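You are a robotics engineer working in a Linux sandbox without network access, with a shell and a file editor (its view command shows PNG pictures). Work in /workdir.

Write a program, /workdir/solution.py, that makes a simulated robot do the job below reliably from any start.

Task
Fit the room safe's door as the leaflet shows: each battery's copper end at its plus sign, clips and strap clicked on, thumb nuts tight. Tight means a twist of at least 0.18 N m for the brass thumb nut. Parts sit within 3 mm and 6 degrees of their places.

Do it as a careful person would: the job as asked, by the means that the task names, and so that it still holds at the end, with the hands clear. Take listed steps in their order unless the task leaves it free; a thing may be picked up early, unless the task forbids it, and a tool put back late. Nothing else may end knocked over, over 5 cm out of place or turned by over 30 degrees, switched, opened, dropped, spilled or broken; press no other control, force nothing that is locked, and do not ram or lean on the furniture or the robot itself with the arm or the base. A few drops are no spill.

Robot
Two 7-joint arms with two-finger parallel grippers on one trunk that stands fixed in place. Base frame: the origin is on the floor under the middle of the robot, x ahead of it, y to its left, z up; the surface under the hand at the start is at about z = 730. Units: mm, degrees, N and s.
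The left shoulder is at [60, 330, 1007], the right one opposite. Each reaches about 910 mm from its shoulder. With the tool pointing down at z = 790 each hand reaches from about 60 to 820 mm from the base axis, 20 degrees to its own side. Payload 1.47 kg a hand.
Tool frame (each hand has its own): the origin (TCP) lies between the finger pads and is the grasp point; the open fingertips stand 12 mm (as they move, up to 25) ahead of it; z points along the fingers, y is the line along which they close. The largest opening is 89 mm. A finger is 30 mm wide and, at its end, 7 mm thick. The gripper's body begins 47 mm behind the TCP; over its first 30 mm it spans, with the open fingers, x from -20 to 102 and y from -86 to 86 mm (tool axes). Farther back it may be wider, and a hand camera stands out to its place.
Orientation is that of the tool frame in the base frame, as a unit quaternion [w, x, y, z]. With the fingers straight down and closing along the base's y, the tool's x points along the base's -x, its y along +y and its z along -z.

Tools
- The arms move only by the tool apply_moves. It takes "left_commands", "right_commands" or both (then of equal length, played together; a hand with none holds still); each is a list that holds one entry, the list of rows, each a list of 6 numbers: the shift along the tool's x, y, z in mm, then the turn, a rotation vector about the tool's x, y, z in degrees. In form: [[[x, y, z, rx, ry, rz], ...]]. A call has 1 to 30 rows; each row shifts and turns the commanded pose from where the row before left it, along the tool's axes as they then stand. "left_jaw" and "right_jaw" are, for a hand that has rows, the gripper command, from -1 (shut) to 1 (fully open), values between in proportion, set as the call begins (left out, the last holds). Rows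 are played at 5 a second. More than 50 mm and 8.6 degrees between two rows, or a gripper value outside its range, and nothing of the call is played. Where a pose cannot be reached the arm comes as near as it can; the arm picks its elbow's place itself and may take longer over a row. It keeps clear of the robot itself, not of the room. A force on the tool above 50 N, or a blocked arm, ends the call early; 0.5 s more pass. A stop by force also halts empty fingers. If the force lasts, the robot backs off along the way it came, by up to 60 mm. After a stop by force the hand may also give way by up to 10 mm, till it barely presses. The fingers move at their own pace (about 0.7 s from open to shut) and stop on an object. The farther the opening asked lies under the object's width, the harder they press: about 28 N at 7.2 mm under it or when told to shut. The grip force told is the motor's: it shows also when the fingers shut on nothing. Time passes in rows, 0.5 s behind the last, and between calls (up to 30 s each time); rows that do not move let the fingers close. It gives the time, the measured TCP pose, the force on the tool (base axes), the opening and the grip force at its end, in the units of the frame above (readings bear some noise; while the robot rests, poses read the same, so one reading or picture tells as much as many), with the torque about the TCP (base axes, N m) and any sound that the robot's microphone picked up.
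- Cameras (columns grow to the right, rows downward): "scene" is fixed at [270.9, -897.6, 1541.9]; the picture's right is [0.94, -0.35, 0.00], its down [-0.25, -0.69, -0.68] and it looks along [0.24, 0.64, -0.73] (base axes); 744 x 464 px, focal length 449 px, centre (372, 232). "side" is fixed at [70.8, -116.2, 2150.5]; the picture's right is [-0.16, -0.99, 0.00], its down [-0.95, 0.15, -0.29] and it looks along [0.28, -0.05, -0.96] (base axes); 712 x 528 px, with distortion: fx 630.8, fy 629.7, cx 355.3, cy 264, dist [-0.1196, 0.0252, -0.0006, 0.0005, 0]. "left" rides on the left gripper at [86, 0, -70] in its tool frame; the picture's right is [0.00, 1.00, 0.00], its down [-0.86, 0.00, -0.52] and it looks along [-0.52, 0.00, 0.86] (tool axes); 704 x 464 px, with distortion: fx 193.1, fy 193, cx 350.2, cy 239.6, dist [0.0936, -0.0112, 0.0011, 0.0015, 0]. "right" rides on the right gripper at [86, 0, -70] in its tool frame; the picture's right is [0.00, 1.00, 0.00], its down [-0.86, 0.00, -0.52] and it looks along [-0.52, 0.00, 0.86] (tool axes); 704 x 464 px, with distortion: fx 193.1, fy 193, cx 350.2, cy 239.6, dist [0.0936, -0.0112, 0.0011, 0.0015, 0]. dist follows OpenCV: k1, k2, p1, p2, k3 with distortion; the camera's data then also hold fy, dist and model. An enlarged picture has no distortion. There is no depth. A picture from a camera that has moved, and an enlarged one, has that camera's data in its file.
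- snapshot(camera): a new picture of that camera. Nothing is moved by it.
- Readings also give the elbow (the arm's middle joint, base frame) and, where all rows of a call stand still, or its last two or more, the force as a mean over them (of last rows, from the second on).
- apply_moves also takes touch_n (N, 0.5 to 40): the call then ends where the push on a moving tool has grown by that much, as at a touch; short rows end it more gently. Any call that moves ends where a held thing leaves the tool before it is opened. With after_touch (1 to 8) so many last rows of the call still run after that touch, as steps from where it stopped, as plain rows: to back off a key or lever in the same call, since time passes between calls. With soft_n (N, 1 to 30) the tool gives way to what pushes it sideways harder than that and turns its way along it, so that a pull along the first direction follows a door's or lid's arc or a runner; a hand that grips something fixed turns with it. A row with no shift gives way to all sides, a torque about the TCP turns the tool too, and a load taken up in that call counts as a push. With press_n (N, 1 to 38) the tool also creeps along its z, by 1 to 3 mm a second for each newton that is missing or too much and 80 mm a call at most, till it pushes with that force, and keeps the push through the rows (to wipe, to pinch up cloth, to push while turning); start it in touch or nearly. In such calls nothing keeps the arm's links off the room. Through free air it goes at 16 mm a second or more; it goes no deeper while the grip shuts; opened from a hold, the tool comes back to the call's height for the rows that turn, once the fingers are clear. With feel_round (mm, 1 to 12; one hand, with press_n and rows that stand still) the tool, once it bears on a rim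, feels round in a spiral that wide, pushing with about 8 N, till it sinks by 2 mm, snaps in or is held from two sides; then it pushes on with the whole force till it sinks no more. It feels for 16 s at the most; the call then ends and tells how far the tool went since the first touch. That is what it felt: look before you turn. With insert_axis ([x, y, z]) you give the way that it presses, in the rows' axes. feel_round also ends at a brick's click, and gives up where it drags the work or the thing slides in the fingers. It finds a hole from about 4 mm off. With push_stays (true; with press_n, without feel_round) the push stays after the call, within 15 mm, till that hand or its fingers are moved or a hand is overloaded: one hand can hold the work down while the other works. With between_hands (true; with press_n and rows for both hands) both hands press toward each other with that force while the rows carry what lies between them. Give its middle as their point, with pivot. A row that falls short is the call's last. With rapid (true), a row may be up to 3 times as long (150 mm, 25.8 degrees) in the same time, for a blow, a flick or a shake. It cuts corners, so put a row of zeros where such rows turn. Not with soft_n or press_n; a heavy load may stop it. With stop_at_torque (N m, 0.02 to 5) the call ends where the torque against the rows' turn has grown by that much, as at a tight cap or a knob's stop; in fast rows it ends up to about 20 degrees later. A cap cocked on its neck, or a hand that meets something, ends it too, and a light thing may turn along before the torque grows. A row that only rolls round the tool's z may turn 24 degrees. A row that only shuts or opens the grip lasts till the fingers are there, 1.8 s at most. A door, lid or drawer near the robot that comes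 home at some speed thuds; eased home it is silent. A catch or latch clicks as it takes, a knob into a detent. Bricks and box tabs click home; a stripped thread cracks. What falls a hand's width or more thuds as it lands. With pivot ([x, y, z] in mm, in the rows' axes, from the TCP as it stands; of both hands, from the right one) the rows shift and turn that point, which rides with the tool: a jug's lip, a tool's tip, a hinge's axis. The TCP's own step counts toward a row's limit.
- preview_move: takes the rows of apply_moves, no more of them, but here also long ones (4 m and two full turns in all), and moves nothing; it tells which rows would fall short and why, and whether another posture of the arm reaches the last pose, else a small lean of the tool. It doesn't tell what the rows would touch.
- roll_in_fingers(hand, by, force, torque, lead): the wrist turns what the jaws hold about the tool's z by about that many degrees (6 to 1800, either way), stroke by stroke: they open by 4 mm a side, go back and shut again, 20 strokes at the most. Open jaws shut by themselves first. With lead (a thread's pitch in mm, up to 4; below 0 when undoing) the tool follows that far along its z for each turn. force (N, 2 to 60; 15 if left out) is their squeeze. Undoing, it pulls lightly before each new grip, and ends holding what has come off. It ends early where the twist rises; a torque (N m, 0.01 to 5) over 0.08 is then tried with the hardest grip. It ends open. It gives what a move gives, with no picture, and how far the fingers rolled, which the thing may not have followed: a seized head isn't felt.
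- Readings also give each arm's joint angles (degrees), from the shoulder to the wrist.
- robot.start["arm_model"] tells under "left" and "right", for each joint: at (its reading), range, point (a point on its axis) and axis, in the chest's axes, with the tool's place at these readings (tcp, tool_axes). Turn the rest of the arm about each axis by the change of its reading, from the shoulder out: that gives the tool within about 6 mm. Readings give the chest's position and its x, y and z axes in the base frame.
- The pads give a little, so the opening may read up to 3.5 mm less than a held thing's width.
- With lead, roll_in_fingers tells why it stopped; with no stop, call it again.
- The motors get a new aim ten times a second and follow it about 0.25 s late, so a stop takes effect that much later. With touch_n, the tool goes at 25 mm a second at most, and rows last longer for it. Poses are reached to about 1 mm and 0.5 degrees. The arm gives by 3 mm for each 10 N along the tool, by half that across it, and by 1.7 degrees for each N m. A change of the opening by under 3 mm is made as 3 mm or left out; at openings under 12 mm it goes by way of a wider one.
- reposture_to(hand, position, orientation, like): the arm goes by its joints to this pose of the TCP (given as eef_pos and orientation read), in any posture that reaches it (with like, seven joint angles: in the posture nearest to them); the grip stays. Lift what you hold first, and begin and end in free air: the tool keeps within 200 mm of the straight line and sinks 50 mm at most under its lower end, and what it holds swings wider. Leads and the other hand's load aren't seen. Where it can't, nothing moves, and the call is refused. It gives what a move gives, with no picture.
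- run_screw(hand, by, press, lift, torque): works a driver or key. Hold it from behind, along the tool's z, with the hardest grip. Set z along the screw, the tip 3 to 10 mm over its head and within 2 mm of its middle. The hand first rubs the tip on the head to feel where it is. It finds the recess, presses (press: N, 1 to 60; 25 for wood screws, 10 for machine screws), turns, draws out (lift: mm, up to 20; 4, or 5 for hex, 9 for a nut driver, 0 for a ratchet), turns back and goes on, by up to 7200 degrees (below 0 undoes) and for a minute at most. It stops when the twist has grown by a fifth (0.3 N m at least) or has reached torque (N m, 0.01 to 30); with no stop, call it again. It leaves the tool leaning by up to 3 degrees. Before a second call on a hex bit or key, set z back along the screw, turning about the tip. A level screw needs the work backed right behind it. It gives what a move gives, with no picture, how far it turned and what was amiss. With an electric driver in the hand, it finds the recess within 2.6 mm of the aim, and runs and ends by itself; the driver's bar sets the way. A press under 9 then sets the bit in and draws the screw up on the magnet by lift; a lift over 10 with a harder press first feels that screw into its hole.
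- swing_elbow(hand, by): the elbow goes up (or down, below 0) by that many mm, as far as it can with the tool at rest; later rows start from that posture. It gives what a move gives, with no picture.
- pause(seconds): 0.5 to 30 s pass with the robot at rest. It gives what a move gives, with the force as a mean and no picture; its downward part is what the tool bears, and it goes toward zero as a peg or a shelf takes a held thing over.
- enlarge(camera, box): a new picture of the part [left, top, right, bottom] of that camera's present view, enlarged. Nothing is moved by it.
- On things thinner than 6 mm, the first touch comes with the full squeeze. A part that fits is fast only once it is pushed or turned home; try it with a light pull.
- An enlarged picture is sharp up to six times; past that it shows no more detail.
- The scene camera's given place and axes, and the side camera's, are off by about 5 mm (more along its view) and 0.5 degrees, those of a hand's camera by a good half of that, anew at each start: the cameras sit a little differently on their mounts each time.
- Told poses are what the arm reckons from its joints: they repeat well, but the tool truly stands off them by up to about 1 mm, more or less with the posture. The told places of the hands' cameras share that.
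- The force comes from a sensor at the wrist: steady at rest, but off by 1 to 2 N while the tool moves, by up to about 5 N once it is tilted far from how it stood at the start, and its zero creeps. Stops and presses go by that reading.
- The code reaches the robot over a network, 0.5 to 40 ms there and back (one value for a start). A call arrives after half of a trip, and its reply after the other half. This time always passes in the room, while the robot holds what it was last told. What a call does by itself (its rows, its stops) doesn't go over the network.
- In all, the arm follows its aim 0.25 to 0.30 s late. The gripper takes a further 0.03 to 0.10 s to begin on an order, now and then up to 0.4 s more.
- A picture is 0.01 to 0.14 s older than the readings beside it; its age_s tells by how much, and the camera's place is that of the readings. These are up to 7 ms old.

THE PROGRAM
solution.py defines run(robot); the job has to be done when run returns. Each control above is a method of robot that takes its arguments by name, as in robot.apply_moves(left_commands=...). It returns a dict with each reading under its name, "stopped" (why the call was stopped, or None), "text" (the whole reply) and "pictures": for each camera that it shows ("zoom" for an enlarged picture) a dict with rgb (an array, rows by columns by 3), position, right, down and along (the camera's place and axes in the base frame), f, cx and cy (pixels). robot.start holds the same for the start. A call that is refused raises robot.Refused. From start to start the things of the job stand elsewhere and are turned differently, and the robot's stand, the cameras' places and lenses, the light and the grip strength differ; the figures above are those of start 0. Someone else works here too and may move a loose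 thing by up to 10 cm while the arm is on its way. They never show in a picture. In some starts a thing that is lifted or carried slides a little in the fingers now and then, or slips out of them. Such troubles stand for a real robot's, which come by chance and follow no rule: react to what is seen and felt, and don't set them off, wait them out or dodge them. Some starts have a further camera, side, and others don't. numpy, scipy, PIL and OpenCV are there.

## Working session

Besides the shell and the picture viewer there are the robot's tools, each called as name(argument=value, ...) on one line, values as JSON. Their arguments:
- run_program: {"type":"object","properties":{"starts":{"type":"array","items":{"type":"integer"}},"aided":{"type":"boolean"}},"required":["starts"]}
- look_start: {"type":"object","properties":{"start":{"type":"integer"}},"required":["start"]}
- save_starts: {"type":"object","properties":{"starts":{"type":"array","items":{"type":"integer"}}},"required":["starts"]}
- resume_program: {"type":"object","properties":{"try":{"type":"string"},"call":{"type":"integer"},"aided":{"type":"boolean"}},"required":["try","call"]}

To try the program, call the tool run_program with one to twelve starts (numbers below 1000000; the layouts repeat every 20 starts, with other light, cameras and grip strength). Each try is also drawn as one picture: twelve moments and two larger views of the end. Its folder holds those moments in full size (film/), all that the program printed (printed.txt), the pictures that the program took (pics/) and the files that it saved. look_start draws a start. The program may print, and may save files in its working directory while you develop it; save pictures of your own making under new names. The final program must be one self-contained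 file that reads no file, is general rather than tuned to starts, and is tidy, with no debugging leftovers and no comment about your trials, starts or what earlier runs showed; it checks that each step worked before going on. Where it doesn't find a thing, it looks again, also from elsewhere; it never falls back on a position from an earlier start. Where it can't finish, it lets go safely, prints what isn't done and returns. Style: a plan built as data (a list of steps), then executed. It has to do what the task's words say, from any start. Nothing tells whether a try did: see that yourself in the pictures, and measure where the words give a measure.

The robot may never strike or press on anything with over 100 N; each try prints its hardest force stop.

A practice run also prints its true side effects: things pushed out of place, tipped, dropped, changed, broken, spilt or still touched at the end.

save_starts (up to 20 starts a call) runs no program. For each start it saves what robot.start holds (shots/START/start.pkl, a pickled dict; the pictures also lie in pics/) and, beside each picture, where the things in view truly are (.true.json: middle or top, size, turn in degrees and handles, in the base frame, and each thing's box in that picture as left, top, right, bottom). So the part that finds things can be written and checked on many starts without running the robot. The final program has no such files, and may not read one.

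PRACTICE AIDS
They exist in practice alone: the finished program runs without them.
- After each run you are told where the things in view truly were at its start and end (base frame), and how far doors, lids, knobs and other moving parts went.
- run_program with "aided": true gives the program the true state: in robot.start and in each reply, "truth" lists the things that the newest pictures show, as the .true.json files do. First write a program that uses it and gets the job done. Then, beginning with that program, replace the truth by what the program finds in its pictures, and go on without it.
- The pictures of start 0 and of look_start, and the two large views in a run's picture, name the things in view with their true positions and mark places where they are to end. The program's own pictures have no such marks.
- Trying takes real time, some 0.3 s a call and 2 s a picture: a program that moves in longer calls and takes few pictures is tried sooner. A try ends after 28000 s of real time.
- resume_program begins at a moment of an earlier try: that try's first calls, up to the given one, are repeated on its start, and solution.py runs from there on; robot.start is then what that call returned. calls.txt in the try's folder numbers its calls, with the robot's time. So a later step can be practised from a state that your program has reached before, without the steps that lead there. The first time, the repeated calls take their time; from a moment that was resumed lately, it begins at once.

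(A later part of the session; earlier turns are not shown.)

run_program(starts=[61,64,65,68,69,71,66,70])

```text
start 61: the program ran to its end; ended at 799 s after 362 calls; force stops 0; side effects: none; picture: runs/022_start61/film.png
truly, at the start (base frame, mm): safe door middle [437.0, -167.0, 750.0], turned -177.0 degrees; locking bar middle [319.0, -689.0, 745.0], turned 151.0 degrees; locking bar middle [412.0, -310.0, 745.0], turned -174.0 degrees; yoke middle [490.0, -546.0, 738.0], turned 50.0 degrees; large gear middle [318.0, 123.0, 738.0], turned 152.0 degrees; small gear middle [415.0, 108.0, 738.0], turned 50.0 degrees; worm motor middle [350.0, 232.0, 740.0], turned 110.0 degrees; circuit board middle [476.0, 238.0, 739.0], turned 91.0 degrees; key barrel middle [388.0, 160.0, 743.0], turned 73.0 degrees; double-a battery middle [354.0, -7.0, 737.0], turned -84.0 degrees; double-a battery middle [413.0, 29.0, 737.0], turned 141.0 degrees; double-a battery middle [662.0, 67.0, 737.0], turned -63.0 degrees; double-a battery middle [503.0, -22.0, 737.0], turned -33.0 degrees; gear bridge middle [529.0, -380.0, 738.0], turned -90.0 degrees; guide clip middle [334.0, -499.0, 737.0], turned 119.0 degrees; guide clip middle [484.0, -646.0, 737.0], turned -97.0 degrees
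truly, at the end (base frame, mm): safe door middle [436.0, -166.0, 750.0], turned -177.0 degrees; locking bar middle [315.0, -125.0, 754.0], turned -177.0 degrees; locking bar middle [319.0, -220.0, 754.0], turned -177.0 degrees; yoke middle [359.0, -170.0, 765.0], turned -178.0 degrees; large gear middle [410.0, -171.0, 745.0], turned 114.0 degrees; small gear middle [409.0, -134.0, 745.0], turned 12.0 degrees; worm motor middle [441.0, -200.0, 745.0], turned -177.0 degrees; circuit board middle [462.0, -115.0, 750.0], turned -177.0 degrees; key barrel middle [486.0, -236.0, 748.0], turned 15.0 degrees; double-a battery middle [540.0, -151.0, 744.0], turned -177.0 degrees; double-a battery middle [542.0, -194.0, 744.0], turned -177.0 degrees; double-a battery middle [539.0, -129.0, 744.0], turned 3.0 degrees; double-a battery middle [540.0, -172.0, 744.0], turned 3.0 degrees; gear bridge middle [410.0, -167.0, 765.0], turned 3.0 degrees; guide clip middle [310.0, -221.0, 755.0], turned -177.0 degrees; guide clip middle [305.0, -125.0, 755.0], turned 3.0 degrees
0.12  0.33 -0.64] [-0.06  0.13 -0.  ]
  door 0.81 [-0.   -0.    0.08] [-0.03  0.08  0.  ] 729.4
  seated 0.6 [-0.08  0.72 -0.14] [-0.25 -0.89  0.64]
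  door 0.81 [-0.   -0.    0.08] [-0.03  0.08  0.  ] 729.4
  seated 0.63 [-0.23 -0.04  0.4 ] [-0.21 -0.27  0.01]
  door 0.81 [-0.   -0.    0.08] [-0.03  0.08  0.  ] 729.4
  seated 0.62 [-0.05  0.15  0.49] [-0.26 -0.47  0.67]
  door 0.81 [-0.   -0.    0.08] [-0.03  0.08  0.  ] 729.4
  seated 0.82 [0.01 0.2  0.83] [-0.07 -2.81 -0.43]
  door 0.8 [0.27 0.09 0.07] [-0.01  0.04  0.04] 729.39
  seated 0.78 [ 0.12  0.02 -0.02] [-0.26  0.19  0.  ]
  door 0.81 [-0.27 -0.09 -0.06] [-0.03  0.08 -0.04] 729.42
  seated 0.69 [-0.36  0.17 -0.19] [-0.07 -0.29 -0.38]
  door 0.8 [0.27 0.09 0.06] [-0.01  0.04  0.04] 729.4
  seated 0.32 [-0.06  0.09  0.02] [ 0.05 -0.01 -0.8 ]
  door 0.81 [-0.26 -0.1  -0.06] [-0.03  0.09 -0.04] 729.42
  seated 0.26 [ 0.35  0.16 -0.05] [-0.09  0.15 -0.91]
  door 0.81 [-0.01  0.    0.06] [-0.03  0.09 -0.  ] 729.4
  seated 0.66 [ 0.2  -0.23  0.92] [0.21 0.25 0.11]
  door 0.79 [0.27 0.09 0.08] [-0.01  0.04  0.04] 729.4
  seated 0.8 [-0.32  0.7  -0.08] [-0.57 -0.    0.27]
  door 0.79 [ 0.    0.01 -0.05] [-0.01  0.04  0.  ] 729.43
  seated 0.61 [-0.63 -1.31  3.26] [ 0.35 -0.3  -0.06]
  door 0.81 [-0.27 -0.1  -0.09] [-0.03  0.09 -0.04] 729.42
  seated 0.0 [-0.  0.  0.] [ 0. -0. -0.]
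  door 0.76 [0.26 0.09 0.05] [-0.01  0.04  0.04] 729.4
  seated 0.63 [-0.26  0.52  0.98] [-0.14 -0.61  1.23]
  door 0.76 [ 0.    0.01 -0.05] [-0.01  0.04  0.  ] 729.42
  seated 0.63 [ 0.23 -0.09  0.58] [ 0.02 -0.54 -1.5 ]
  door 0.76 [-0.    0.   -0.07] [-0.01  0.04  0.  ] 729.42
  seated 0.74 [0.35 0.15 0.11] [-0.04 -0.39  1.2 ]
  door 0.76 [-0.    0.   -0.07] [-0.01  0.04  0.  ] 729.42
  seated 0.94 [0.25 0.21 0.83] [ 0.03 -0.02  0.4 ]
  door 0.81 [-0.26 -0.1  -0.08] [-0.03  0.09 -0.04] 729.42
  seated 0.9 [ 0.34 -0.1   1.6 ] [ 0.05  0.54 -0.12]
  door 0.81 [-0.01  0.    0.06] [-0.03  0.09 -0.  ] 729.4
  seated 0.76 [0.46 0.06 0.74] [ 0.29 -0.16 -0.  ]
  door 0.76 [0.27 0.09 0.07] [-0.    0.04  0.04] 729.4
  seated 0.85 [0.34 0.2  0.3 ] [-0.1  -0.14 -0.  ]
STEP small gear 785.9
  [p107]  door 0.77 [-0.17  0.15  0.49] [-0.01  0.    0.03] 729.95
  seated 0.64 [-0.59  0.22  0.17] [-0.59 -0.51  0.64]
STEP battery 1 792.4
  [p108]  door 0.75 [0.13 0.22 0.09] [-0.02 -0.01  0.01] 730.04
  seated 0.88 [-0.49 -0.1   0.94] [ 0.03 -0.46 -0.29]
The safe's door is fitted.
MEM 242 MB cpu 58
.
.
.
.
.
.
.
.
.
.
.
.
.
.
.
.
.
.
.
.
.
.
.
.

start 64: the program ran to its end; ended at 995 s after 448 calls; force stops 0; side effects: none; picture: runs/022_start64/film.png
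truly, at the start (base frame, mm): safe door middle [478.0, -225.0, 750.0], turned -84.0 degrees; locking bar middle [407.0, -493.0, 745.0], turned -168.0 degrees; locking bar middle [598.0, -569.0, 745.0], turned 118.0 degrees; yoke middle [439.0, -644.0, 738.0], turned -96.0 degrees; large gear middle [461.0, 44.0, 738.0], turned -77.0 degrees; small gear middle [336.0, -91.0, 738.0], turned -78.0 degrees; worm motor middle [659.0, 179.0, 740.0], turned 109.0 degrees; circuit board middle [369.0, 114.0, 739.0], turned -78.0 degrees; key barrel middle [444.0, 236.0, 743.0], turned -45.0 degrees; double-a battery middle [529.0, 74.0, 743.0], turned -97.0 degrees; double-a battery middle [459.0, -18.0, 737.0], turned -156.0 degrees; double-a battery middle [624.0, -23.0, 737.0], turned 20.0 degrees; double-a battery middle [721.0, 48.0, 737.0], turned 16.0 degrees; gear bridge middle [647.0, -175.0, 738.0], turned -11.0 degrees; guide clip middle [479.0, -549.0, 737.0], turned -56.0 degrees; guide clip middle [551.0, -487.0, 737.0], turned -105.0 degrees
truly, at the end (base frame, mm): safe door middle [478.0, -226.0, 750.0], turned -84.0 degrees; locking bar middle [538.0, -340.0, 754.0], turned -85.0 degrees; locking bar middle [443.0, -349.0, 754.0], turned -84.0 degrees; yoke middle [487.0, -303.0, 765.0], turned -85.0 degrees; large gear middle [485.0, -250.0, 745.0], turned -102.0 degrees; small gear middle [448.0, -254.0, 745.0], turned -135.0 degrees; worm motor middle [512.0, -219.0, 745.0], turned -84.0 degrees; circuit board middle [426.0, -202.0, 750.0], turned -84.0 degrees; key barrel middle [545.0, -172.0, 748.0], turned -100.0 degrees; double-a battery middle [457.0, -122.0, 744.0], turned -85.0 degrees; double-a battery middle [479.0, -121.0, 744.0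], turned 96.0 degrees; double-a battery middle [501.0, -118.0, 744.0], turned -84.0 degrees; double-a battery middle [436.0, -125.0, 744.0], turned 96.0 degrees; gear bridge middle [481.0, -250.0, 765.0], turned -85.0 degrees; guide clip middle [539.0, -349.0, 755.0], turned -84.0 degrees; guide clip middle [443.0, -358.0, 755.0], turned -85.0 degrees
-0.1, 5.5, 151.4, 0.5, 29.5, -8.6] 
  [p123]  door 0.86 [0.26 0.03 0.14] [-0.   -0.01  0.01] 729.0
  seated 0.72 [-0.01 -0.42  0.71] [0.38 0.06 0.  ]
  [p124]  [p125]  door 0.85 [-0.31  0.1  -0.1 ] [-0.01  0.01  0.08] 728.91
  seated 0.75 [-0.04  0.17  0.89] [ 0.02 -0.77 -0.16]
  door 0.86 [-0.01 -0.   -0.  ] [-0.01  0.01  0.01] 728.9
  seated 0.48 [ 0.16  0.43 -0.23] [-0.69 -1.11 -0.16]
  door 0.86 [ 0.   -0.    0.01] [-0.01  0.01  0.  ] 728.9
  seated 0.74 [-0.2  -0.04  1.36] [ 0.2  -0.    0.46]
  door 0.86 [-0.   -0.    0.01] [-0.01  0.01  0.  ] 728.9
  seated 0.59 [-0.05  0.45  0.94] [ 0.01 -0.37  0.45]
  door 0.86 [-0.   -0.    0.01] [-0.01  0.01 -0.  ] 728.9
  seated 0.81 [0.17 0.64 0.8 ] [-0.16 -0.94 -0.21]
  door 0.77 [0.52 0.8  0.23] [0.   0.05 0.2 ] 729.11
  seated 0.74 [-0.3   0.07 -1.01] [-0.26  0.65 -0.  ]
  door 0.77 [ 0.02  0.02 -0.04] [0.01 0.06 0.01] 729.15
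  seated 0.59 [-0.86  0.28 -2.23] [-0.63 -0.87 -0.2 ]
  door 0.76 [ 0.    0.   -0.09] [ 0.01  0.06 -0.  ] 729.16
  seated 0.2 [-0.07  0.13 -0.13] [ 0.27 -0.28  0.32]
  door 0.83 [-0.53 -0.81 -0.31] [-0.01 -0.01 -0.2 ] 728.95
  seated 0.24 [ 0.1  -0.41  0.2 ] [ 0.01 -0.01 -0.17]
  door 0.76 [0.51 0.79 0.16] [0.01 0.05 0.19] 729.12
  seated 0.4 [-0.62 -0.06  0.08] [-0.1  -0.32 -0.18]
  door 0.76 [ 0.01  0.02 -0.05] [0.01 0.06 0.01] 729.15
  seated 0.71 [-0.41 -0.31 -0.11] [-0.12 -0.32 -0.  ]
  door 0.76 [ 0.    0.   -0.09] [ 0.01  0.06 -0.  ] 729.16
  seated 0.58 [-0.42 -0.71  0.63] [ 0.19 -0.28 -1.38]
  door 0.76 [-0.   0.  -0.1] [ 0.01  0.06 -0.  ] 729.16
  seated 0.58 [-0.08  1.02 -0.7 ] [-0.27 -0.27  1.35]
  door 0.76 [-0.   0.  -0.1] [ 0.01  0.06 -0.  ] 729.16
  seated 0.61 [-0.72  1.4   0.84] [-0.38  0.36  2.85]
  door 0.76 [-0.   0.  -0.1] [0.01 0.06 0.  ] 729.16
  seated 0.59 [-0.86 -1.02  2.1 ] [ 0.28 -0.49 -0.9 ]
  door 0.76 [-0.   0.  -0.1] [0.01 0.06 0.  ] 729.16
  seated 0.93 [-0.13 -0.2   0.96] [ 0.11  0.16 -0.61]
  door 0.83 [-0.53 -0.81 -0.31] [-0.01 -0.01 -0.2 ] 728.95
  seated 0.65 [-0.86  0.58  1.15] [-0.88  0.28  0.01]
  door 0.76 [0.51 0.79 0.16] [0.01 0.05 0.19] 729.12
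  seated 0.66 [-0.09  0.1   0.81] [ 0.63 -1.47  0.  ]
  door 0.83 [-0.52 -0.79 -0.26] [-0.01 -0.   -0.19] 728.94
  seated 0.77 [ 0.11 -0.08  0.28] [-0.12 -0.16  0.  ]
STEP small gear 985.8
  [p126]  door 0.64 [-0.36 -0.44 -0.31] [ 0.01  0.   -0.01] 728.63
  seated 0.83 [-0.18 -0.04  0.48] [-0.03  0.51 -0.69]
The safe's door is fitted.
MEM 252 MB cpu 134
.
.
.
.
.
.
.
.
.
.
.
.
.
.
.
.
.
.
.
.
.
.
.
.

start 65: the program ran to its end; ended at 604 s after 213 calls; force stops 0; side effects: none; picture: runs/022_start65/film.png
truly, at the start (base frame, mm): safe door middle [443.0, -283.0, 750.0], turned 106.0 degrees; locking bar middle [702.0, -540.0, 745.0], turned -20.0 degrees; locking bar middle [373.0, -558.0, 745.0], turned 73.0 degrees; yoke middle [473.0, -606.0, 738.0], turned 39.0 degrees; large gear middle [630.0, -257.0, 738.0], turned 1.0 degrees; small gear middle [735.0, 1.0, 738.0], turned -24.0 degrees; worm motor middle [397.0, 201.0, 740.0], turned -15.0 degrees; circuit board middle [545.0, 163.0, 739.0], turned -91.0 degrees; key barrel middle [421.0, -8.0, 743.0], turned 89.0 degrees; double-a battery middle [466.0, -75.0, 737.0], turned -180.0 degrees; double-a battery middle [504.0, 11.0, 743.0], turned -98.0 degrees; double-a battery middle [623.0, -117.0, 737.0], turned 13.0 degrees; double-a battery middle [633.0, 0.0, 737.0], turned -105.0 degrees; gear bridge middle [561.0, -578.0, 738.0], turned -1.0 degrees; guide clip middle [352.0, -652.0, 737.0], turned -149.0 degrees; guide clip middle [438.0, -707.0, 737.0], turned 136.0 degrees
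truly, at the end (base frame, mm): safe door middle [443.0, -283.0, 750.0], turned 106.0 degrees; locking bar middle [364.0, -182.0, 754.0], turned 106.0 degrees; locking bar middle [457.0, -154.0, 754.0], turned 106.0 degrees; yoke middle [473.0, -606.0, 738.0], turned 39.0 degrees; large gear middle [630.0, -257.0, 738.0], turned 1.0 degrees; small gear middle [735.0, 1.0, 738.0], turned -24.0 degrees; worm motor middle [397.0, 201.0, 740.0], turned -15.0 degrees; circuit board middle [545.0, 163.0, 739.0], turned -91.0 degrees; key barrel middle [421.0, -8.0, 743.0], turned 89.0 degrees; double-a battery middle [466.0, -75.0, 737.0], turned -180.0 degrees; double-a battery middle [504.0, 11.0, 743.0], turned -98.0 degrees; double-a battery middle [623.0, -117.0, 737.0], turned 13.0 degrees; double-a battery middle [633.0, 0.0, 737.0], turned -105.0 degrees; gear bridge middle [561.0, -578.0, 738.0], turned -1.0 degrees; guide clip middle [447.0, -338.0, 742.0], turned 166.0 degrees; guide clip middle [362.0, -172.0, 755.0], turned -74.0 degrees
identify clip [(0.75, array([ 447., -338.,  742.]), 180), (0.59, array([ 447., -339.,  744.]), 172), (0.51, array([ 446., -338.,  745.]), 171)]
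second clip: there is no way to take the clip
STEP second clip 397.3
  [p60]  [p61]  [p62]  [p63]  [p64]  [p65]survey [('door', array([ 443., -284.]), 0.7), ('leaflet', array([ 809., -252.]), 0.71), ('battery rack', array([523.,   8.]), 0.69), ('strap', array([648., 126.]), 0.97), ('yoke', array([ 473., -605.]), 0.85), ('thumb nut', array([ 646., -453.]), 0.84), ('circuit board', array([545., 164.]), 0.81), ('battery', array([634.,   0.]), 0.79), ('gear bridge', array([ 562., -579.]), 0.79), ('key barrel', array([423.,  -7.]), 0.78), ('battery', array([ 624., -117.]), 0.76), ('battery', array([467., -74.]), 0.72), ('battery', array([505.,  12.]), 0.71), ('small gear', array([737.,   2.]), 0.69), ('thumb nut', array([ 703., -628.]), 0.68), ('large gear', array([ 631., -258.]), 0.62), ('motor', array([396., 201.]), 0.57)]
  [p66]  [p67]  identify clip [(0.78, array([ 447., -338.,  741.]), 178), (0.67, array([ 449., -341.,  746.]), 179), (0.65, array([ 448., -339.,  743.]), 175)]
  [p68]  unwind [-104.7, -97.3, 77.4, 133.8, 86.3, 104.5, 1.9] [184.1, -61.0, 981.0] [462.5, -365.0, 822.2]
  [p69]  [p70]  identify clip [(0.93, array([ 447., -338.,  742.]), 180), (0.49, array([ 449., -335.,  748.]), 178), (0.49, array([ 447., -338.,  742.]), 87)]
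second clip: there is no way to take the clip
STEP second clip 484.8
  [p71]  [p72]  identify clip [(0.91, array([ 447., -338.,  741.]), 180), (0.75, array([ 447., -339.,  745.]), 165), (0.72, array([ 448., -341.,  745.]), 178)]
  [p73]  [p74]  [p75]  identify clip [(0.84, array([ 447., -338.,  742.]), 180), (0.56, array([ 447., -338.,  743.]), 173), (0.49, array([ 448., -335.,  748.]), 180)]
second clip: there is no way to take the clip
STEP second clip 531.0
  [p76]  [p77]  identify clip [(0.76, array([ 449., -341.,  744.]), 178), (0.6, array([ 450., -345.,  749.]), 180), (0.59, array([ 448., -339.,  747.]), 176)]
  [p78]  [p79]  [p80]  identify clip [(0.76, array([ 447., -338.,  743.]), 180), (0.49, array([ 447., -338.,  743.]), 89), (0.47, array([ 447., -338.,  745.]), 166)]
second clip: there is no way to take the clip
Not done: second clip, yoke, key barrel, motor, small gear, large gear, circuit board, battery 1, battery 2, battery 3, battery 4, battery strap, gear bridge, first thumb nut, second thumb nut
MEM 252 MB cpu 341
.
.
.
.
.
.
.
.
.
.
.
.
.
.
.
.
.
.
.
.
.
.
.
.

start 68: the program ran to its end; ended at 2463 s after 935 calls; force stops 0; side effects: none; picture: runs/022_start68/film.png
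truly, at the start (base frame, mm): safe door middle [390.0, -336.0, 750.0], turned 15.0 degrees; locking bar middle [341.0, -769.0, 745.0], turned -59.0 degrees; locking bar middle [266.0, -562.0, 745.0], turned -88.0 degrees; yoke middle [415.0, -579.0, 738.0], turned 86.0 degrees; large gear middle [322.0, -47.0, 738.0], turned -70.0 degrees; small gear middle [305.0, -140.0, 738.0], turned 180.0 degrees; worm motor middle [341.0, 71.0, 740.0], turned 103.0 degrees; circuit board middle [469.0, 129.0, 739.0], turned 28.0 degrees; key barrel middle [571.0, 133.0, 743.0], turned 21.0 degrees; double-a battery middle [424.0, -47.0, 743.0], turned -90.0 degrees; double-a battery middle [418.0, -132.0, 737.0], turned -97.0 degrees; double-a battery middle [563.0, -129.0, 737.0], turned 67.0 degrees; double-a battery middle [501.0, -123.0, 737.0], turned 14.0 degrees; gear bridge middle [498.0, -748.0, 738.0], turned -89.0 degrees; guide clip middle [239.0, -790.0, 737.0], turned -67.0 degrees; guide clip middle [319.0, -654.0, 737.0], turned -133.0 degrees
truly, at the end (base frame, mm): safe door middle [390.0, -336.0, 750.0], turned 15.0 degrees; locking bar middle [492.0, -258.0, 754.0], turned 15.0 degrees; locking bar middle [519.0, -358.0, 748.0], turned 15.0 degrees; yoke middle [465.0, -316.0, 765.0], turned -165.0 degrees; large gear middle [413.0, -325.0, 745.0], turned -131.0 degrees; small gear middle [423.0, -361.0, 745.0], turned 157.0 degrees; worm motor middle [377.0, -303.0, 745.0], turned 15.0 degrees; circuit board middle [375.0, -391.0, 750.0], turned 15.0 degrees; key barrel middle [327.0, -278.0, 748.0], turned 6.0 degrees; double-a battery middle [292.0, -373.0, 744.0], turned 15.0 degrees; double-a battery middle [280.0, -331.0, 744.0], turned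 15.0 degrees; double-a battery middle [298.0, -394.0, 744.0], turned -165.0 degrees; double-a battery middle [285.0, -352.0, 744.0], turned -165.0 degrees; gear bridge middle [415.0, -330.0, 765.0], turned -165.0 degrees; guide clip middle [502.0, -256.0, 755.0], turned 15.0 degrees; guide clip middle [526.0, -349.0, 755.0], turned 15.0 degrees
, -398.9, 793.0] [0.1, 2.9, -10.4, 146.7, 0.6, 31.2, 154.3] 
  roll None 900.0 [433.8, -398.9, 789.9] [1.2, 3.6, -11.6, 146.6, 2.7, 30.8, 152.4] 
  roll the twist at the wrist rose to the torque asked for 247.0 [433.1, -398.9, 789.0] [-5.8, 3.6, -4.7, 146.6, 1.0, 30.9, -7.5] 
  [p311]  door 0.7 [-0.58  0.69 -0.39] [-0.02  0.03 -0.2 ] 729.61
  seated 0.77 [ 0.22 -0.26  0.19] [-0.16  0.22 -0.  ]
  [p312]  [p313]  door 0.84 [-0.37 -0.7  -0.34] [0.   0.04 0.18] 729.28
  seated 0.62 [-0.52  0.01  1.16] [ 0.1   0.5  -0.55]
  door 0.83 [-0.02 -0.02  0.02] [0.01 0.04 0.01] 729.23
  seated 0.73 [ 1.53 -0.12 -0.12] [ 0.2   0.16 -0.11]
  door 0.83 [-0.    0.    0.07] [ 0.01  0.05 -0.  ] 729.23
  seated 0.75 [ 0.14 -0.16 -0.45] [-0.52 -0.33  0.68]
  door 0.83 [-0.    0.    0.08] [ 0.01  0.05 -0.  ] 729.22
  seated 0.83 [-0.03 -0.03 -0.53] [0.07 0.15 0.77]
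  door 0.83 [-0.    0.    0.08] [ 0.01  0.05 -0.  ] 729.22
  seated 0.83 [0.34 0.13 0.15] [ 0.43  0.92 -0.22]
  door 0.81 [ 0.75  1.25 -0.12] [ 0.03  0.04 -0.05] 729.02
  seated 0.79 [ 0.21  0.2  -0.32] [-0.67  0.5   0.  ]
  door 0.82 [ 0.01 -0.   -0.06] [ 0.03  0.05 -0.  ] 729.01
  seated 0.56 [-0.21 -0.69 -0.78] [ 0.47 -0.15  1.72]
  door 0.82 [ 0.    0.   -0.05] [0.03 0.05 0.  ] 729.01
  seated 0.46 [-0.32  0.01 -0.14] [-0.13 -0.07 -0.25]
  door 0.82 [-0.    0.   -0.05] [0.03 0.05 0.  ] 729.01
  seated 0.49 [-0.45 -0.09  0.08] [ 0.11 -0.32  0.09]
  door 0.82 [-0.    0.   -0.05] [ 0.03  0.05 -0.  ] 729.01
  seated 0.85 [ 0.35  0.35 -0.16] [-0.11 -0.17  0.18]
  door 0.82 [-0.    0.   -0.05] [ 0.03  0.05 -0.  ] 729.01
  seated 0.62 [-0.19 -1.74  0.95] [0.46 1.11 0.64]
  door 0.82 [-0.    0.   -0.05] [ 0.03  0.05 -0.  ] 729.01
  seated 0.49 [1.87 1.78 0.46] [-0.49  0.43  0.14]
  door 0.82 [-0.    0.   -0.05] [0.03 0.05 0.  ] 729.01
  seated 0.42 [ 1.49 -1.94  0.55] [0.51 1.34 0.29]
  door 0.82 [-0.    0.   -0.05] [ 0.03  0.05 -0.  ] 729.01
  seated 0.81 [-1.35  0.38  2.1 ] [-0.09 -2.07  1.15]
  door 0.82 [-0.    0.   -0.05] [0.03 0.05 0.  ] 729.01
  seated 0.95 [0.06 0.07 1.07] [-0.08  0.81  0.05]
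  door 0.83 [-0.75 -1.24  0.17] [0.   0.05 0.05] 729.22
  seated 0.64 [-0.05 -0.56  0.11] [-0.23  1.66  0.25]
  door 0.81 [ 0.74  1.24 -0.09] [ 0.03  0.04 -0.05] 729.04
  seated 0.84 [ 0.19 -0.14  0.32] [ 0.27 -0.03  0.  ]
  door 0.83 [-0.74 -1.24  0.14] [0.   0.05 0.05] 729.22
  seated 0.9 [-0.02  0.13  0.4 ] [ 0.24  0.84 -0.  ]
The safe's door is fitted.
MEM 268 MB cpu 1138
.
.
.
.
.
.
.
.
.
.
.
.
.
.
.
.
.
.
.
.
.
.
.
.

start 69: the program ran to its end; ended at 946 s after 404 calls; force stops 0; side effects: none; picture: runs/022_start69/film.png
truly, at the start (base frame, mm): safe door middle [487.0, -172.0, 750.0], turned -89.0 degrees; locking bar middle [360.0, -279.0, 745.0], turned 93.0 degrees; locking bar middle [471.0, -523.0, 745.0], turned 46.0 degrees; yoke middle [582.0, -547.0, 738.0], turned 174.0 degrees; large gear middle [636.0, -67.0, 738.0], turned -171.0 degrees; small gear middle [574.0, 276.0, 738.0], turned 32.0 degrees; worm motor middle [345.0, -40.0, 740.0], turned 105.0 degrees; circuit board middle [353.0, 61.0, 739.0], turned -10.0 degrees; key barrel middle [367.0, 272.0, 743.0], turned 142.0 degrees; double-a battery middle [481.0, 128.0, 737.0], turned 57.0 degrees; double-a battery middle [417.0, 150.0, 737.0], turned 117.0 degrees; double-a battery middle [684.0, 194.0, 737.0], turned 173.0 degrees; double-a battery middle [735.0, 175.0, 737.0], turned 87.0 degrees; gear bridge middle [759.0, -507.0, 738.0], turned 59.0 degrees; guide clip middle [504.0, -638.0, 737.0], turned 0.0 degrees; guide clip middle [336.0, -571.0, 737.0], turned -174.0 degrees
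truly, at the end (base frame, mm): safe door middle [487.0, -172.0, 750.0], turned -89.0 degrees; locking bar middle [536.0, -290.0, 754.0], turned -89.0 degrees; locking bar middle [440.0, -292.0, 754.0], turned -90.0 degrees; yoke middle [488.0, -249.0, 765.0], turned -89.0 degrees; large gear middle [491.0, -197.0, 745.0], turned 176.0 degrees; small gear middle [454.0, -197.0, 745.0], turned -20.0 degrees; worm motor middle [520.0, -169.0, 745.0], turned -90.0 degrees; circuit board middle [437.0, -145.0, 750.0], turned -90.0 degrees; key barrel middle [558.0, -125.0, 748.0], turned 112.0 degrees; double-a battery middle [518.0, -67.0, 744.0], turned -89.0 degrees; double-a battery middle [497.0, -68.0, 744.0], turned 91.0 degrees; double-a battery middle [474.0, -67.0, 744.0], turned -89.0 degrees; double-a battery middle [453.0, -68.0, 744.0], turned 91.0 degrees; gear bridge middle [486.0, -197.0, 765.0], turned 91.0 degrees; guide clip middle [536.0, -300.0, 755.0], turned 91.0 degrees; guide clip middle [440.0, -301.0, 755.0], turned -90.0 degrees
21.0] 
  [p118]  door 0.8 [-0.33 -0.48 -0.04] [ 0.01 -0.01 -0.11] 728.96
  seated 0.67 [ 0.18 -0.19  0.54] [-0.15  0.36  0.  ]
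  [p119]  [p120]  door 0.85 [-0.18  0.2  -0.03] [-0.    0.05 -0.11] 728.93
  seated 0.72 [-0.7 -0.  -0.5] [ 0.76 -1.22  0.21]
  door 0.86 [-0.02  0.    0.06] [-0.    0.05 -0.01] 728.91
  seated 0.47 [-0.21  0.74  0.6 ] [-0.78 -1.08 -0.75]
  door 0.86 [-0.   -0.    0.07] [-0.    0.06 -0.  ] 728.91
  seated 0.74 [-0.03 -0.09  0.81] [0.31 0.09 0.1 ]
  door 0.86 [-0.   -0.    0.08] [-0.    0.06 -0.  ] 728.91
  seated 0.58 [-0.05  0.48  0.84] [-0.18 -0.22  0.41]
  door 0.86 [-0.   -0.    0.08] [-0.    0.06  0.  ] 728.91
  seated 0.78 [ 0.01 -0.02  0.52] [-0.23 -1.37  0.17]
  door 0.75 [-0.01 -0.34 -0.19] [-0.01  0.11  0.03] 728.64
  seated 0.72 [ 0.05  0.12 -1.08] [-0.23  0.93 -0.  ]
  door 0.75 [-0.   -0.   -0.19] [-0.01  0.11  0.01] 728.63
  seated 0.6 [-0.07 -0.64 -2.09] [-0.16 -0.3  -0.73]
  door 0.75 [-0.   -0.   -0.18] [-0.01  0.11  0.  ] 728.62
  seated 0.25 [0.12 0.28 0.19] [ 0.25 -0.1   0.13]
  door 0.86 [0.02 0.34 0.11] [-0.    0.06 -0.03] 728.91
  seated 0.16 [ 0.31 -0.26  0.04] [0.17 0.14 0.11]
  door 0.74 [-0.02 -0.34 -0.19] [-0.01  0.11  0.02] 728.64
  seated 0.4 [-0.48 -0.02 -0.19] [-0.06 -0.35 -0.63]
  door 0.74 [-0.    0.   -0.19] [-0.01  0.11  0.01] 728.63
  seated 0.71 [ 0.76  0.16 -0.11] [-0.27 -0.14 -0.33]
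  door 0.74 [-0.   -0.   -0.18] [-0.01  0.11  0.  ] 728.62
  seated 0.63 [ 0.32 -0.64  0.07] [ 0.17 -0.18 -1.34]
  door 0.74 [-0.   -0.   -0.17] [-0.01  0.11  0.  ] 728.62
  seated 0.63 [ 0.05  1.21 -0.  ] [-0.32 -0.14 -0.06]
  door 0.74 [-0.   -0.   -0.17] [-0.01  0.11  0.  ] 728.62
  seated 0.53 [ 0.08  0.66 -0.69] [-0.17  0.36  3.64]
  door 0.74 [-0.   -0.   -0.17] [-0.01  0.11  0.  ] 728.62
  seated 0.45 [-0.64 -0.22  1.43] [ 0.06 -0.56 -1.5 ]
  door 0.74 [-0.   -0.   -0.17] [-0.01  0.11 -0.  ] 728.62
  seated 0.93 [ 0.05 -0.11  1.14] [0.02 0.22 0.12]
  door 0.86 [0.02 0.34 0.11] [-0.    0.06 -0.03] 728.9
  seated 0.67 [-0.52  0.16  1.33] [-0.44 -0.12  0.46]
  door 0.74 [-0.02 -0.34 -0.18] [-0.01  0.11  0.02] 728.64
  seated 0.7 [ 0.05 -0.12  0.44] [ 0.26 -1.15 -0.  ]
  door 0.86 [0.01 0.34 0.09] [-0.    0.06 -0.03] 728.91
  seated 0.78 [ 0.11 -0.12  0.23] [-0.2   0.15  0.  ]
STEP small gear 936.3
  [p121]  door 0.72 [ 0.18 -0.09  0.04] [-0.01  0.   -0.07] 728.87
  seated 0.63 [-0.37  0.13 -0.05] [ 0.14 -0.06  0.6 ]
The safe's door is fitted.
MEM 255 MB cpu 140
.
.
.
.
.
.
.
.
.
.
.
.
.
.
.
.
.
.
.
.
.
.
.
.

start 71: the program ran to its end; ended at 802 s after 357 calls; force stops 0; side effects: none; picture: runs/022_start71/film.png
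truly, at the start (base frame, mm): safe door middle [353.0, -356.0, 750.0], turned -97.0 degrees; locking bar middle [294.0, -593.0, 745.0], turned 54.0 degrees; locking bar middle [509.0, -481.0, 745.0], turned 105.0 degrees; yoke middle [414.0, -607.0, 738.0], turned 104.0 degrees; large gear middle [334.0, -96.0, 738.0], turned 1.0 degrees; small gear middle [493.0, 111.0, 738.0], turned -82.0 degrees; worm motor middle [582.0, 88.0, 740.0], turned -43.0 degrees; circuit board middle [433.0, -138.0, 739.0], turned 167.0 degrees; key barrel middle [278.0, -80.0, 743.0], turned 131.0 degrees; double-a battery middle [408.0, -43.0, 743.0], turned -87.0 degrees; double-a battery middle [441.0, -42.0, 743.0], turned -87.0 degrees; double-a battery middle [563.0, 8.0, 737.0], turned 127.0 degrees; double-a battery middle [511.0, -141.0, 737.0], turned -2.0 degrees; gear bridge middle [387.0, -744.0, 738.0], turned 119.0 degrees; guide clip middle [247.0, -765.0, 737.0], turned -78.0 degrees; guide clip middle [265.0, -706.0, 737.0], turned 97.0 degrees
truly, at the end (base frame, mm): safe door middle [353.0, -356.0, 750.0], turned -97.0 degrees; locking bar middle [387.0, -481.0, 754.0], turned -97.0 degrees; locking bar middle [292.0, -469.0, 754.0], turned -97.0 degrees; yoke middle [345.0, -433.0, 765.0], turned 83.0 degrees; large gear middle [354.0, -382.0, 745.0], turned -76.0 degrees; small gear middle [318.0, -377.0, 745.0], turned -123.0 degrees; worm motor middle [388.0, -356.0, 745.0], turned -97.0 degrees; circuit board middle [308.0, -322.0, 750.0], turned -97.0 degrees; key barrel middle [430.0, -318.0, 748.0], turned 64.0 degrees; double-a battery middle [333.0, -249.0, 744.0], turned 83.0 degrees; double-a battery middle [354.0, -251.0, 744.0], turned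 -97.0 degrees; double-a battery middle [377.0, -254.0, 744.0], turned 83.0 degrees; double-a battery middle [398.0, -256.0, 744.0], turned -97.0 degrees; gear bridge middle [351.0, -381.0, 765.0], turned 83.0 degrees; guide clip middle [386.0, -490.0, 755.0], turned -97.0 degrees; guide clip middle [290.0, -478.0, 755.0], turned 83.0 degrees
23
  seated 0.53 [ 1.28  1.36 -2.16] [-0.73  0.32 -2.41]
  door 0.81 [-0.36  0.17 -0.42] [0.04 0.12 0.01] 729.78
  seated 0.64 [ 0.26  2.24 -1.93] [0.35 1.37 2.71]
  door 0.81 [ 0.34 -0.15  0.23] [ 0.02  0.04 -0.01] 730.2
  seated 0.91 [ 0.14 -0.28  0.62] [ 0.01 -0.19 -0.14]
  door 0.81 [ 0.01 -0.    0.07] [ 0.03  0.03 -0.  ] 730.22
  seated 0.73 [0.05 0.46 0.46] [-0.03 -0.54 -0.42]
  door 0.81 [0.   0.   0.04] [0.03 0.03 0.  ] 730.22
  seated 0.84 [ 0.07  0.54 -0.02] [ 0.1  -1.07 -0.14]
  door 0.8 [-0.36  0.15 -0.42] [0.04 0.12 0.01] 729.77
  seated 0.74 [-0.12 -0.14 -0.92] [-0.37  0.82 -0.  ]
  door 0.79 [ 0.01  0.   -0.22] [0.03 0.12 0.  ] 729.73
  seated 0.6 [-0.39  0.22  0.98] [ 0.22 -0.62 -0.25]
  door 0.79 [-0.    0.   -0.19] [0.03 0.12 0.  ] 729.72
  seated 0.34 [ 0.09  0.31 -0.31] [ 0.07 -0.3   0.41]
  door 0.81 [ 0.34 -0.16  0.29] [ 0.02  0.04 -0.01] 730.19
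  seated 0.41 [-0.08  0.15 -0.14] [0.03 0.21 0.49]
  door 0.8 [-0.35  0.15 -0.38] [0.04 0.12 0.01] 729.76
  seated 0.44 [-0.39 -0.22 -0.16] [ 0.02 -0.14 -0.17]
  door 0.79 [ 0.    0.   -0.21] [0.03 0.12 0.  ] 729.73
  seated 0.66 [ 0.11  0.15 -0.61] [-0.06 -0.12 -0.32]
  door 0.79 [ 0.01 -0.   -0.19] [ 0.03  0.12 -0.  ] 729.72
  seated 0.68 [-0.23  0.16  1.19] [-0.04 -0.34  1.37]
  door 0.79 [-0.   -0.   -0.18] [ 0.03  0.12 -0.  ] 729.72
  seated 0.65 [-0.04 -1.01  2.21] [ 0.27 -0.21 -0.13]
  door 0.79 [-0.    0.   -0.18] [0.03 0.12 0.  ] 729.72
  seated 0.63 [0.03 1.21 2.87] [-0.33  0.61  0.02]
  door 0.81 [ 0.34 -0.16  0.29] [ 0.02  0.04 -0.01] 730.19
  seated 0.59 [-0.13  1.21 -0.43] [-0.29  0.61  1.33]
  door 0.8 [-0.35  0.15 -0.38] [0.04 0.12 0.01] 729.76
  seated 0.61 [-0.9   1.43  3.86] [-0.37 -1.16 -0.5 ]
  door 0.8 [ 0.35 -0.15  0.25] [ 0.02  0.04 -0.01] 730.19
  seated 0.91 [-0.97  0.14 -1.79] [-0.04 -1.56  0.04]
  door 0.8 [-0.35  0.15 -0.38] [0.04 0.12 0.01] 729.76
  seated 0.95 [ 0.16 -0.25  0.8 ] [0.18 0.56 0.07]
  door 0.79 [ 0.    0.   -0.21] [0.03 0.12 0.  ] 729.73
  seated 0.73 [-0.4   1.22 -0.36] [-0.37 -1.56 -0.35]
  door 0.79 [ 0.01 -0.   -0.19] [ 0.03  0.12 -0.  ] 729.72
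  seated 0.67 [ 0.1  -0.05  0.49] [ 0.5  -0.34  0.  ]
  door 0.79 [-0.   -0.   -0.18] [ 0.03  0.12 -0.  ] 729.72
  seated 0.85 [-0.22  0.16  0.23] [ 0.23 -0.32  0.  ]
STEP second locking bar 792.4
  [p112]  door 0.88 [ 0.55 -0.28  0.14] [0.02 0.02 0.06] 730.04
  seated 0.8 [ 0.62  0.51 -0.  ] [ 0.07  0.69 -0.01]
The safe's door is fitted.
MEM 263 MB cpu 86
.
.
.
.
.
.
.
.
.
.
.
.
.
.
.
.
.
.
.
.
.
.
.
.

start 66: the program ran to its end; ended at 845 s after 381 calls; force stops 0; side effects: none; picture: runs/022_start66/film.png
truly, at the start (base frame, mm): safe door middle [393.0, -159.0, 750.0], turned -90.0 degrees; locking bar middle [238.0, -215.0, 745.0], turned 88.0 degrees; locking bar middle [547.0, -524.0, 745.0], turned -79.0 degrees; yoke middle [300.0, -428.0, 738.0], turned -163.0 degrees; large gear middle [247.0, -29.0, 738.0], turned 110.0 degrees; small gear middle [342.0, 118.0, 738.0], turned -16.0 degrees; worm motor middle [364.0, 239.0, 740.0], turned -171.0 degrees; circuit board middle [272.0, 248.0, 739.0], turned -115.0 degrees; key barrel middle [229.0, -114.0, 743.0], turned -126.0 degrees; double-a battery middle [259.0, 151.0, 737.0], turned -134.0 degrees; double-a battery middle [499.0, 51.0, 737.0], turned -7.0 degrees; double-a battery middle [635.0, 141.0, 737.0], turned 89.0 degrees; double-a battery middle [543.0, -1.0, 737.0], turned 55.0 degrees; gear bridge middle [395.0, -469.0, 738.0], turned 2.0 degrees; guide clip middle [326.0, -534.0, 737.0], turned -28.0 degrees; guide clip middle [353.0, -604.0, 737.0], turned 179.0 degrees
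truly, at the end (base frame, mm): safe door middle [393.0, -160.0, 750.0], turned -90.0 degrees; locking bar middle [441.0, -278.0, 754.0], turned -90.0 degrees; locking bar middle [345.0, -279.0, 754.0], turned -90.0 degrees; yoke middle [393.0, -237.0, 765.0], turned -90.0 degrees; large gear middle [397.0, -185.0, 745.0], turned 73.0 degrees; small gear middle [360.0, -185.0, 745.0], turned -44.0 degrees; worm motor middle [427.0, -155.0, 745.0], turned -90.0 degrees; circuit board middle [343.0, -131.0, 750.0], turned -90.0 degrees; key barrel middle [465.0, -113.0, 748.0], turned -156.0 degrees; double-a battery middle [426.0, -55.0, 744.0], turned -90.0 degrees; double-a battery middle [360.0, -55.0, 744.0], turned 90.0 degrees; double-a battery middle [404.0, -56.0, 744.0], turned 90.0 degrees; double-a battery middle [382.0, -55.0, 744.0], turned -90.0 degrees; gear bridge middle [393.0, -185.0, 765.0], turned 90.0 degrees; guide clip middle [441.0, -288.0, 755.0], turned 90.0 degrees; guide clip middle [345.0, -288.0, 755.0], turned -90.0 degrees
73
  seated 0.73 [-0.28 -0.32  0.08] [ 0.98 -0.33  0.06]
  door 0.88 [ 0.01 -0.01 -0.22] [ 0.03 -0.1  -0.  ] 728.68
  seated 0.58 [-0.5   0.04  0.85] [ 0.   -1.78  0.45]
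  door 0.88 [ 0.   -0.   -0.15] [ 0.03 -0.1  -0.  ] 728.67
  seated 0.73 [-0.31 -0.1   1.22] [0.43 0.09 0.33]
  door 0.88 [ 0.    0.   -0.14] [ 0.03 -0.1  -0.  ] 728.67
  seated 0.62 [ 0.03 -0.57  0.29] [-0.11 -0.08 -0.42]
  door 0.88 [ 0.    0.   -0.14] [ 0.03 -0.1   0.  ] 728.67
  seated 0.82 [ 0.45 -0.33  0.82] [-0.16 -0.26  0.12]
  door 0.82 [-0.17  1.01  0.25] [0.02 0.02 0.04] 729.06
  seated 0.74 [-0.1   0.12 -0.78] [-0.09  0.67 -0.  ]
  door 0.82 [0.01 0.02 0.01] [0.03 0.03 0.01] 729.1
  seated 0.66 [-0.57  0.04  1.09] [ 0.25 -1.3  -0.17]
  door 0.82 [ 0.    0.01 -0.04] [0.03 0.03 0.  ] 729.11
  seated 0.35 [-0.3  -0.28  0.3 ] [ 0.41 -0.2  -0.28]
  door 0.86 [ 0.16 -1.01 -0.44] [ 0.03 -0.11 -0.04] 728.72
  seated 0.16 [-0.1  -0.26  0.2 ] [-0.02 -0.22 -1.07]
  door 0.81 [-0.18  0.98  0.19] [0.03 0.02 0.03] 729.07
  seated 0.46 [-0.41 -0.31  0.32] [ 0.09 -0.13 -0.24]
  door 0.81 [ 0.01  0.02 -0.  ] [0.03 0.03 0.01] 729.1
  seated 0.77 [ 0.45  0.19 -0.42] [-0.14 -0.31 -0.13]
  door 0.81 [ 0.    0.01 -0.05] [0.03 0.03 0.  ] 729.11
  seated 0.67 [ 0.16  0.45 -0.02] [-0.12 -0.2   1.24]
  door 0.8 [-0.    0.   -0.06] [0.03 0.03 0.  ] 729.11
  seated 0.69 [-0.97  0.95  2.32] [-0.24 -0.57 -0.21]
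  door 0.86 [ 0.16 -1.01 -0.44] [ 0.03 -0.11 -0.05] 728.72
  seated 0.76 [-0.5   0.75 -1.52] [-0.18 -0.56 -0.7 ]
  door 0.81 [-0.18  0.98  0.19] [0.03 0.02 0.03] 729.07
  seated 0.62 [ 0.34 -0.68 -0.34] [ 0.18 -0.12 -1.71]
  door 0.81 [ 0.01  0.02 -0.  ] [0.03 0.03 0.01] 729.1
  seated 0.7 [-0.84 -1.55  2.62] [ 0.41 -0.29 -0.4 ]
  door 0.86 [ 0.16 -1.   -0.43] [ 0.03 -0.11 -0.04] 728.72
  seated 0.87 [-0.49  0.13 -0.82] [-0.02 -0.54  0.52]
  door 0.81 [-0.18  0.99  0.19] [0.03 0.02 0.03] 729.07
  seated 0.96 [-0.12 -0.26  0.57] [0.02 0.05 0.33]
  door 0.86 [ 0.18 -0.99 -0.39] [ 0.03 -0.11 -0.03] 728.71
  seated 0.71 [0.02 0.34 1.01] [-0.29 -0.19  0.4 ]
  door 0.81 [-0.18  0.99  0.2 ] [0.03 0.02 0.03] 729.07
  seated 0.76 [-0.14 -0.15  0.98] [ 0.13 -1.02 -0.  ]
  door 0.86 [ 0.18 -0.98 -0.39] [ 0.03 -0.11 -0.03] 728.71
  seated 0.83 [-0.06 -0.22  0.11] [-0.   -0.13  0.  ]
STEP small gear 835.5
  [p119]  door 0.73 [ 0.32  0.02 -0.37] [0.   0.01 0.11] 728.5
  seated 0.84 [-0.57  0.05  0.18] [ 0.12 -0.37  0.36]
The safe's door is fitted.
MEM 253 MB cpu 99
.
.
.
.
.
.
.
.
.
.
.
.
.
.
.
.
.
.
.
.
.
.
.
.

start 70: the program ran to its end; ended at 1029 s after 438 calls; force stops 0; side effects: none; picture: runs/022_start70/film.png
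truly, at the start (base frame, mm): safe door middle [518.0, -248.0, 750.0], turned -101.0 degrees; locking bar middle [412.0, -491.0, 745.0], turned 141.0 degrees; locking bar middle [348.0, -339.0, 745.0], turned -66.0 degrees; yoke middle [506.0, -654.0, 738.0], turned 44.0 degrees; large gear middle [397.0, 16.0, 738.0], turned 167.0 degrees; small gear middle [349.0, 164.0, 738.0], turned 62.0 degrees; worm motor middle [339.0, -210.0, 740.0], turned 153.0 degrees; circuit board middle [482.0, 156.0, 739.0], turned 102.0 degrees; key barrel middle [592.0, -43.0, 743.0], turned -92.0 degrees; double-a battery middle [524.0, 53.0, 743.0], turned -90.0 degrees; double-a battery middle [557.0, 53.0, 743.0], turned -90.0 degrees; double-a battery middle [727.0, 135.0, 737.0], turned -15.0 degrees; double-a battery middle [662.0, -30.0, 737.0], turned -114.0 degrees; gear bridge middle [714.0, -587.0, 738.0], turned -28.0 degrees; guide clip middle [350.0, -630.0, 737.0], turned 72.0 degrees; guide clip middle [416.0, -702.0, 737.0], turned -129.0 degrees
truly, at the end (base frame, mm): safe door middle [517.0, -249.0, 750.0], turned -101.0 degrees; locking bar middle [542.0, -375.0, 754.0], turned -101.0 degrees; locking bar middle [447.0, -356.0, 754.0], turned -101.0 degrees; yoke middle [502.0, -326.0, 765.0], turned 79.0 degrees; large gear middle [516.0, -275.0, 745.0], turned 152.0 degrees; small gear middle [480.0, -267.0, 745.0], turned 66.0 degrees; worm motor middle [552.0, -252.0, 745.0], turned -101.0 degrees; circuit board middle [474.0, -212.0, 750.0], turned -101.0 degrees; key barrel middle [597.0, -217.0, 748.0], turned -104.0 degrees; double-a battery middle [527.0, -144.0, 744.0], turned -101.0 degrees; double-a battery middle [570.0, -153.0, 744.0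], turned -101.0 degrees; double-a battery middle [506.0, -140.0, 744.0], turned 79.0 degrees; double-a battery middle [548.0, -149.0, 744.0], turned 79.0 degrees; gear bridge middle [513.0, -274.0, 765.0], turned -102.0 degrees; guide clip middle [540.0, -384.0, 755.0], turned -101.0 degrees; guide clip middle [446.0, -365.0, 755.0], turned 79.0 degrees
.04] 730.02
  seated 0.69 [ 0.22 -0.03  0.52] [ 0.27 -0.08 -0.  ]
  [p133]  [p134]  door 0.86 [-0.42 -0.31 -0.53] [0.02 0.   0.02] 729.49
  seated 0.76 [0.35 0.51 0.33] [ 0.96 -0.44  0.32]
  door 0.87 [-0.01 -0.01 -0.08] [0.01 0.01 0.  ] 729.41
  seated 0.55 [ 0.53  1.25 -0.73] [-0.87 -0.58 -2.59]
  door 0.87 [-0. -0.  0.] [0.01 0.02 0.  ] 729.4
  seated 0.71 [-0.22 -0.12  1.06] [ 0.54 -0.17 -0.09]
  door 0.87 [-0.   -0.    0.01] [0.01 0.02 0.  ] 729.4
  seated 0.54 [-0.16  0.12  0.68] [-0.06  0.32  0.07]
  door 0.87 [-0.    0.    0.02] [0.01 0.02 0.  ] 729.4
  seated 0.83 [1.44 0.12 0.74] [-0.   -0.44 -0.09]
  door 0.83 [0.57 0.62 0.44] [0.01 0.02 0.01] 729.82
  seated 0.71 [ 0.06  0.28 -0.68] [0.01 0.85 0.  ]
  door 0.83 [-0.   -0.02  0.04] [ 0.02  0.03 -0.01] 729.89
  seated 0.65 [-0.29  0.28 -0.82] [-0.85  0.81  0.17]
  door 0.83 [ 0.    0.   -0.04] [ 0.02  0.03 -0.  ] 729.9
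  seated 0.2 [1.21 1.2  0.46] [-0.26  0.36 -1.07]
  door 0.85 [-0.56 -0.59 -0.48] [0.02 0.01 0.  ] 729.49
  seated 0.24 [ 0.08  0.02 -0.1 ] [ 0.18  0.12 -0.44]
  door 0.81 [0.56 0.6  0.35] [0.01 0.02 0.01] 729.83
  seated 0.48 [-0.25 -0.05  0.41] [ 0.02 -0.05 -0.25]
  door 0.81 [ 0.   -0.01  0.03] [ 0.02  0.03 -0.01] 729.9
  seated 0.74 [ 0.79  0.49 -0.11] [-0.1  -0.34 -0.21]
  door 0.81 [ 0.    0.   -0.04] [ 0.02  0.03 -0.  ] 729.91
  seated 0.72 [0.59 0.08 1.21] [-0.02 -0.29  1.23]
  door 0.81 [-0.   -0.   -0.05] [ 0.02  0.03 -0.  ] 729.91
  seated 0.62 [-0.71  0.72  0.52] [-0.19 -0.22  1.85]
  door 0.81 [-0.    0.   -0.06] [ 0.02  0.03 -0.  ] 729.91
  seated 0.59 [ 0.31 -1.11  0.3 ] [ 0.29  0.17 -0.53]
  door 0.81 [-0.    0.   -0.06] [0.02 0.03 0.  ] 729.91
  seated 0.67 [-0.74 -1.59  3.14] [ 0.43 -0.07 -0.13]
  door 0.85 [-0.56 -0.59 -0.48] [0.02 0.01 0.  ] 729.49
  seated 0.86 [-0.52  0.3  -0.65] [-0.07 -0.54  0.25]
  door 0.81 [0.56 0.6  0.35] [0.01 0.02 0.01] 729.83
  seated 0.95 [-0.01 -0.11  0.85] [0.04 0.03 0.25]
  door 0.85 [-0.56 -0.6  -0.4 ] [ 0.02  0.01 -0.01] 729.47
  seated 0.77 [0.17 1.11 0.44] [-0.43  0.73 -0.44]
  door 0.81 [0.56 0.6  0.36] [0.01 0.02 0.01] 729.83
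  seated 0.73 [-0.21 -0.23  0.75] [-0.11 -1.01 -0.  ]
  door 0.85 [-0.56 -0.6  -0.39] [ 0.02  0.01 -0.01] 729.47
  seated 0.83 [ 0.17 -0.12  0.25] [-0.03  0.04  0.  ]
STEP small gear 1019.2
  [p135]  door 0.68 [ 0.02 -0.29  0.27] [ 0.   -0.    0.05] 729.74
  seated 0.75 [-0.2  -0.17  0.1 ] [ 0.07 -0.54  1.01]
The safe's door is fitted.
MEM 263 MB cpu 260
.
.
.
.
.
.
.
.
.
.
.
.
.
.
.
.
.
.
.
.
.
.
.
.
```

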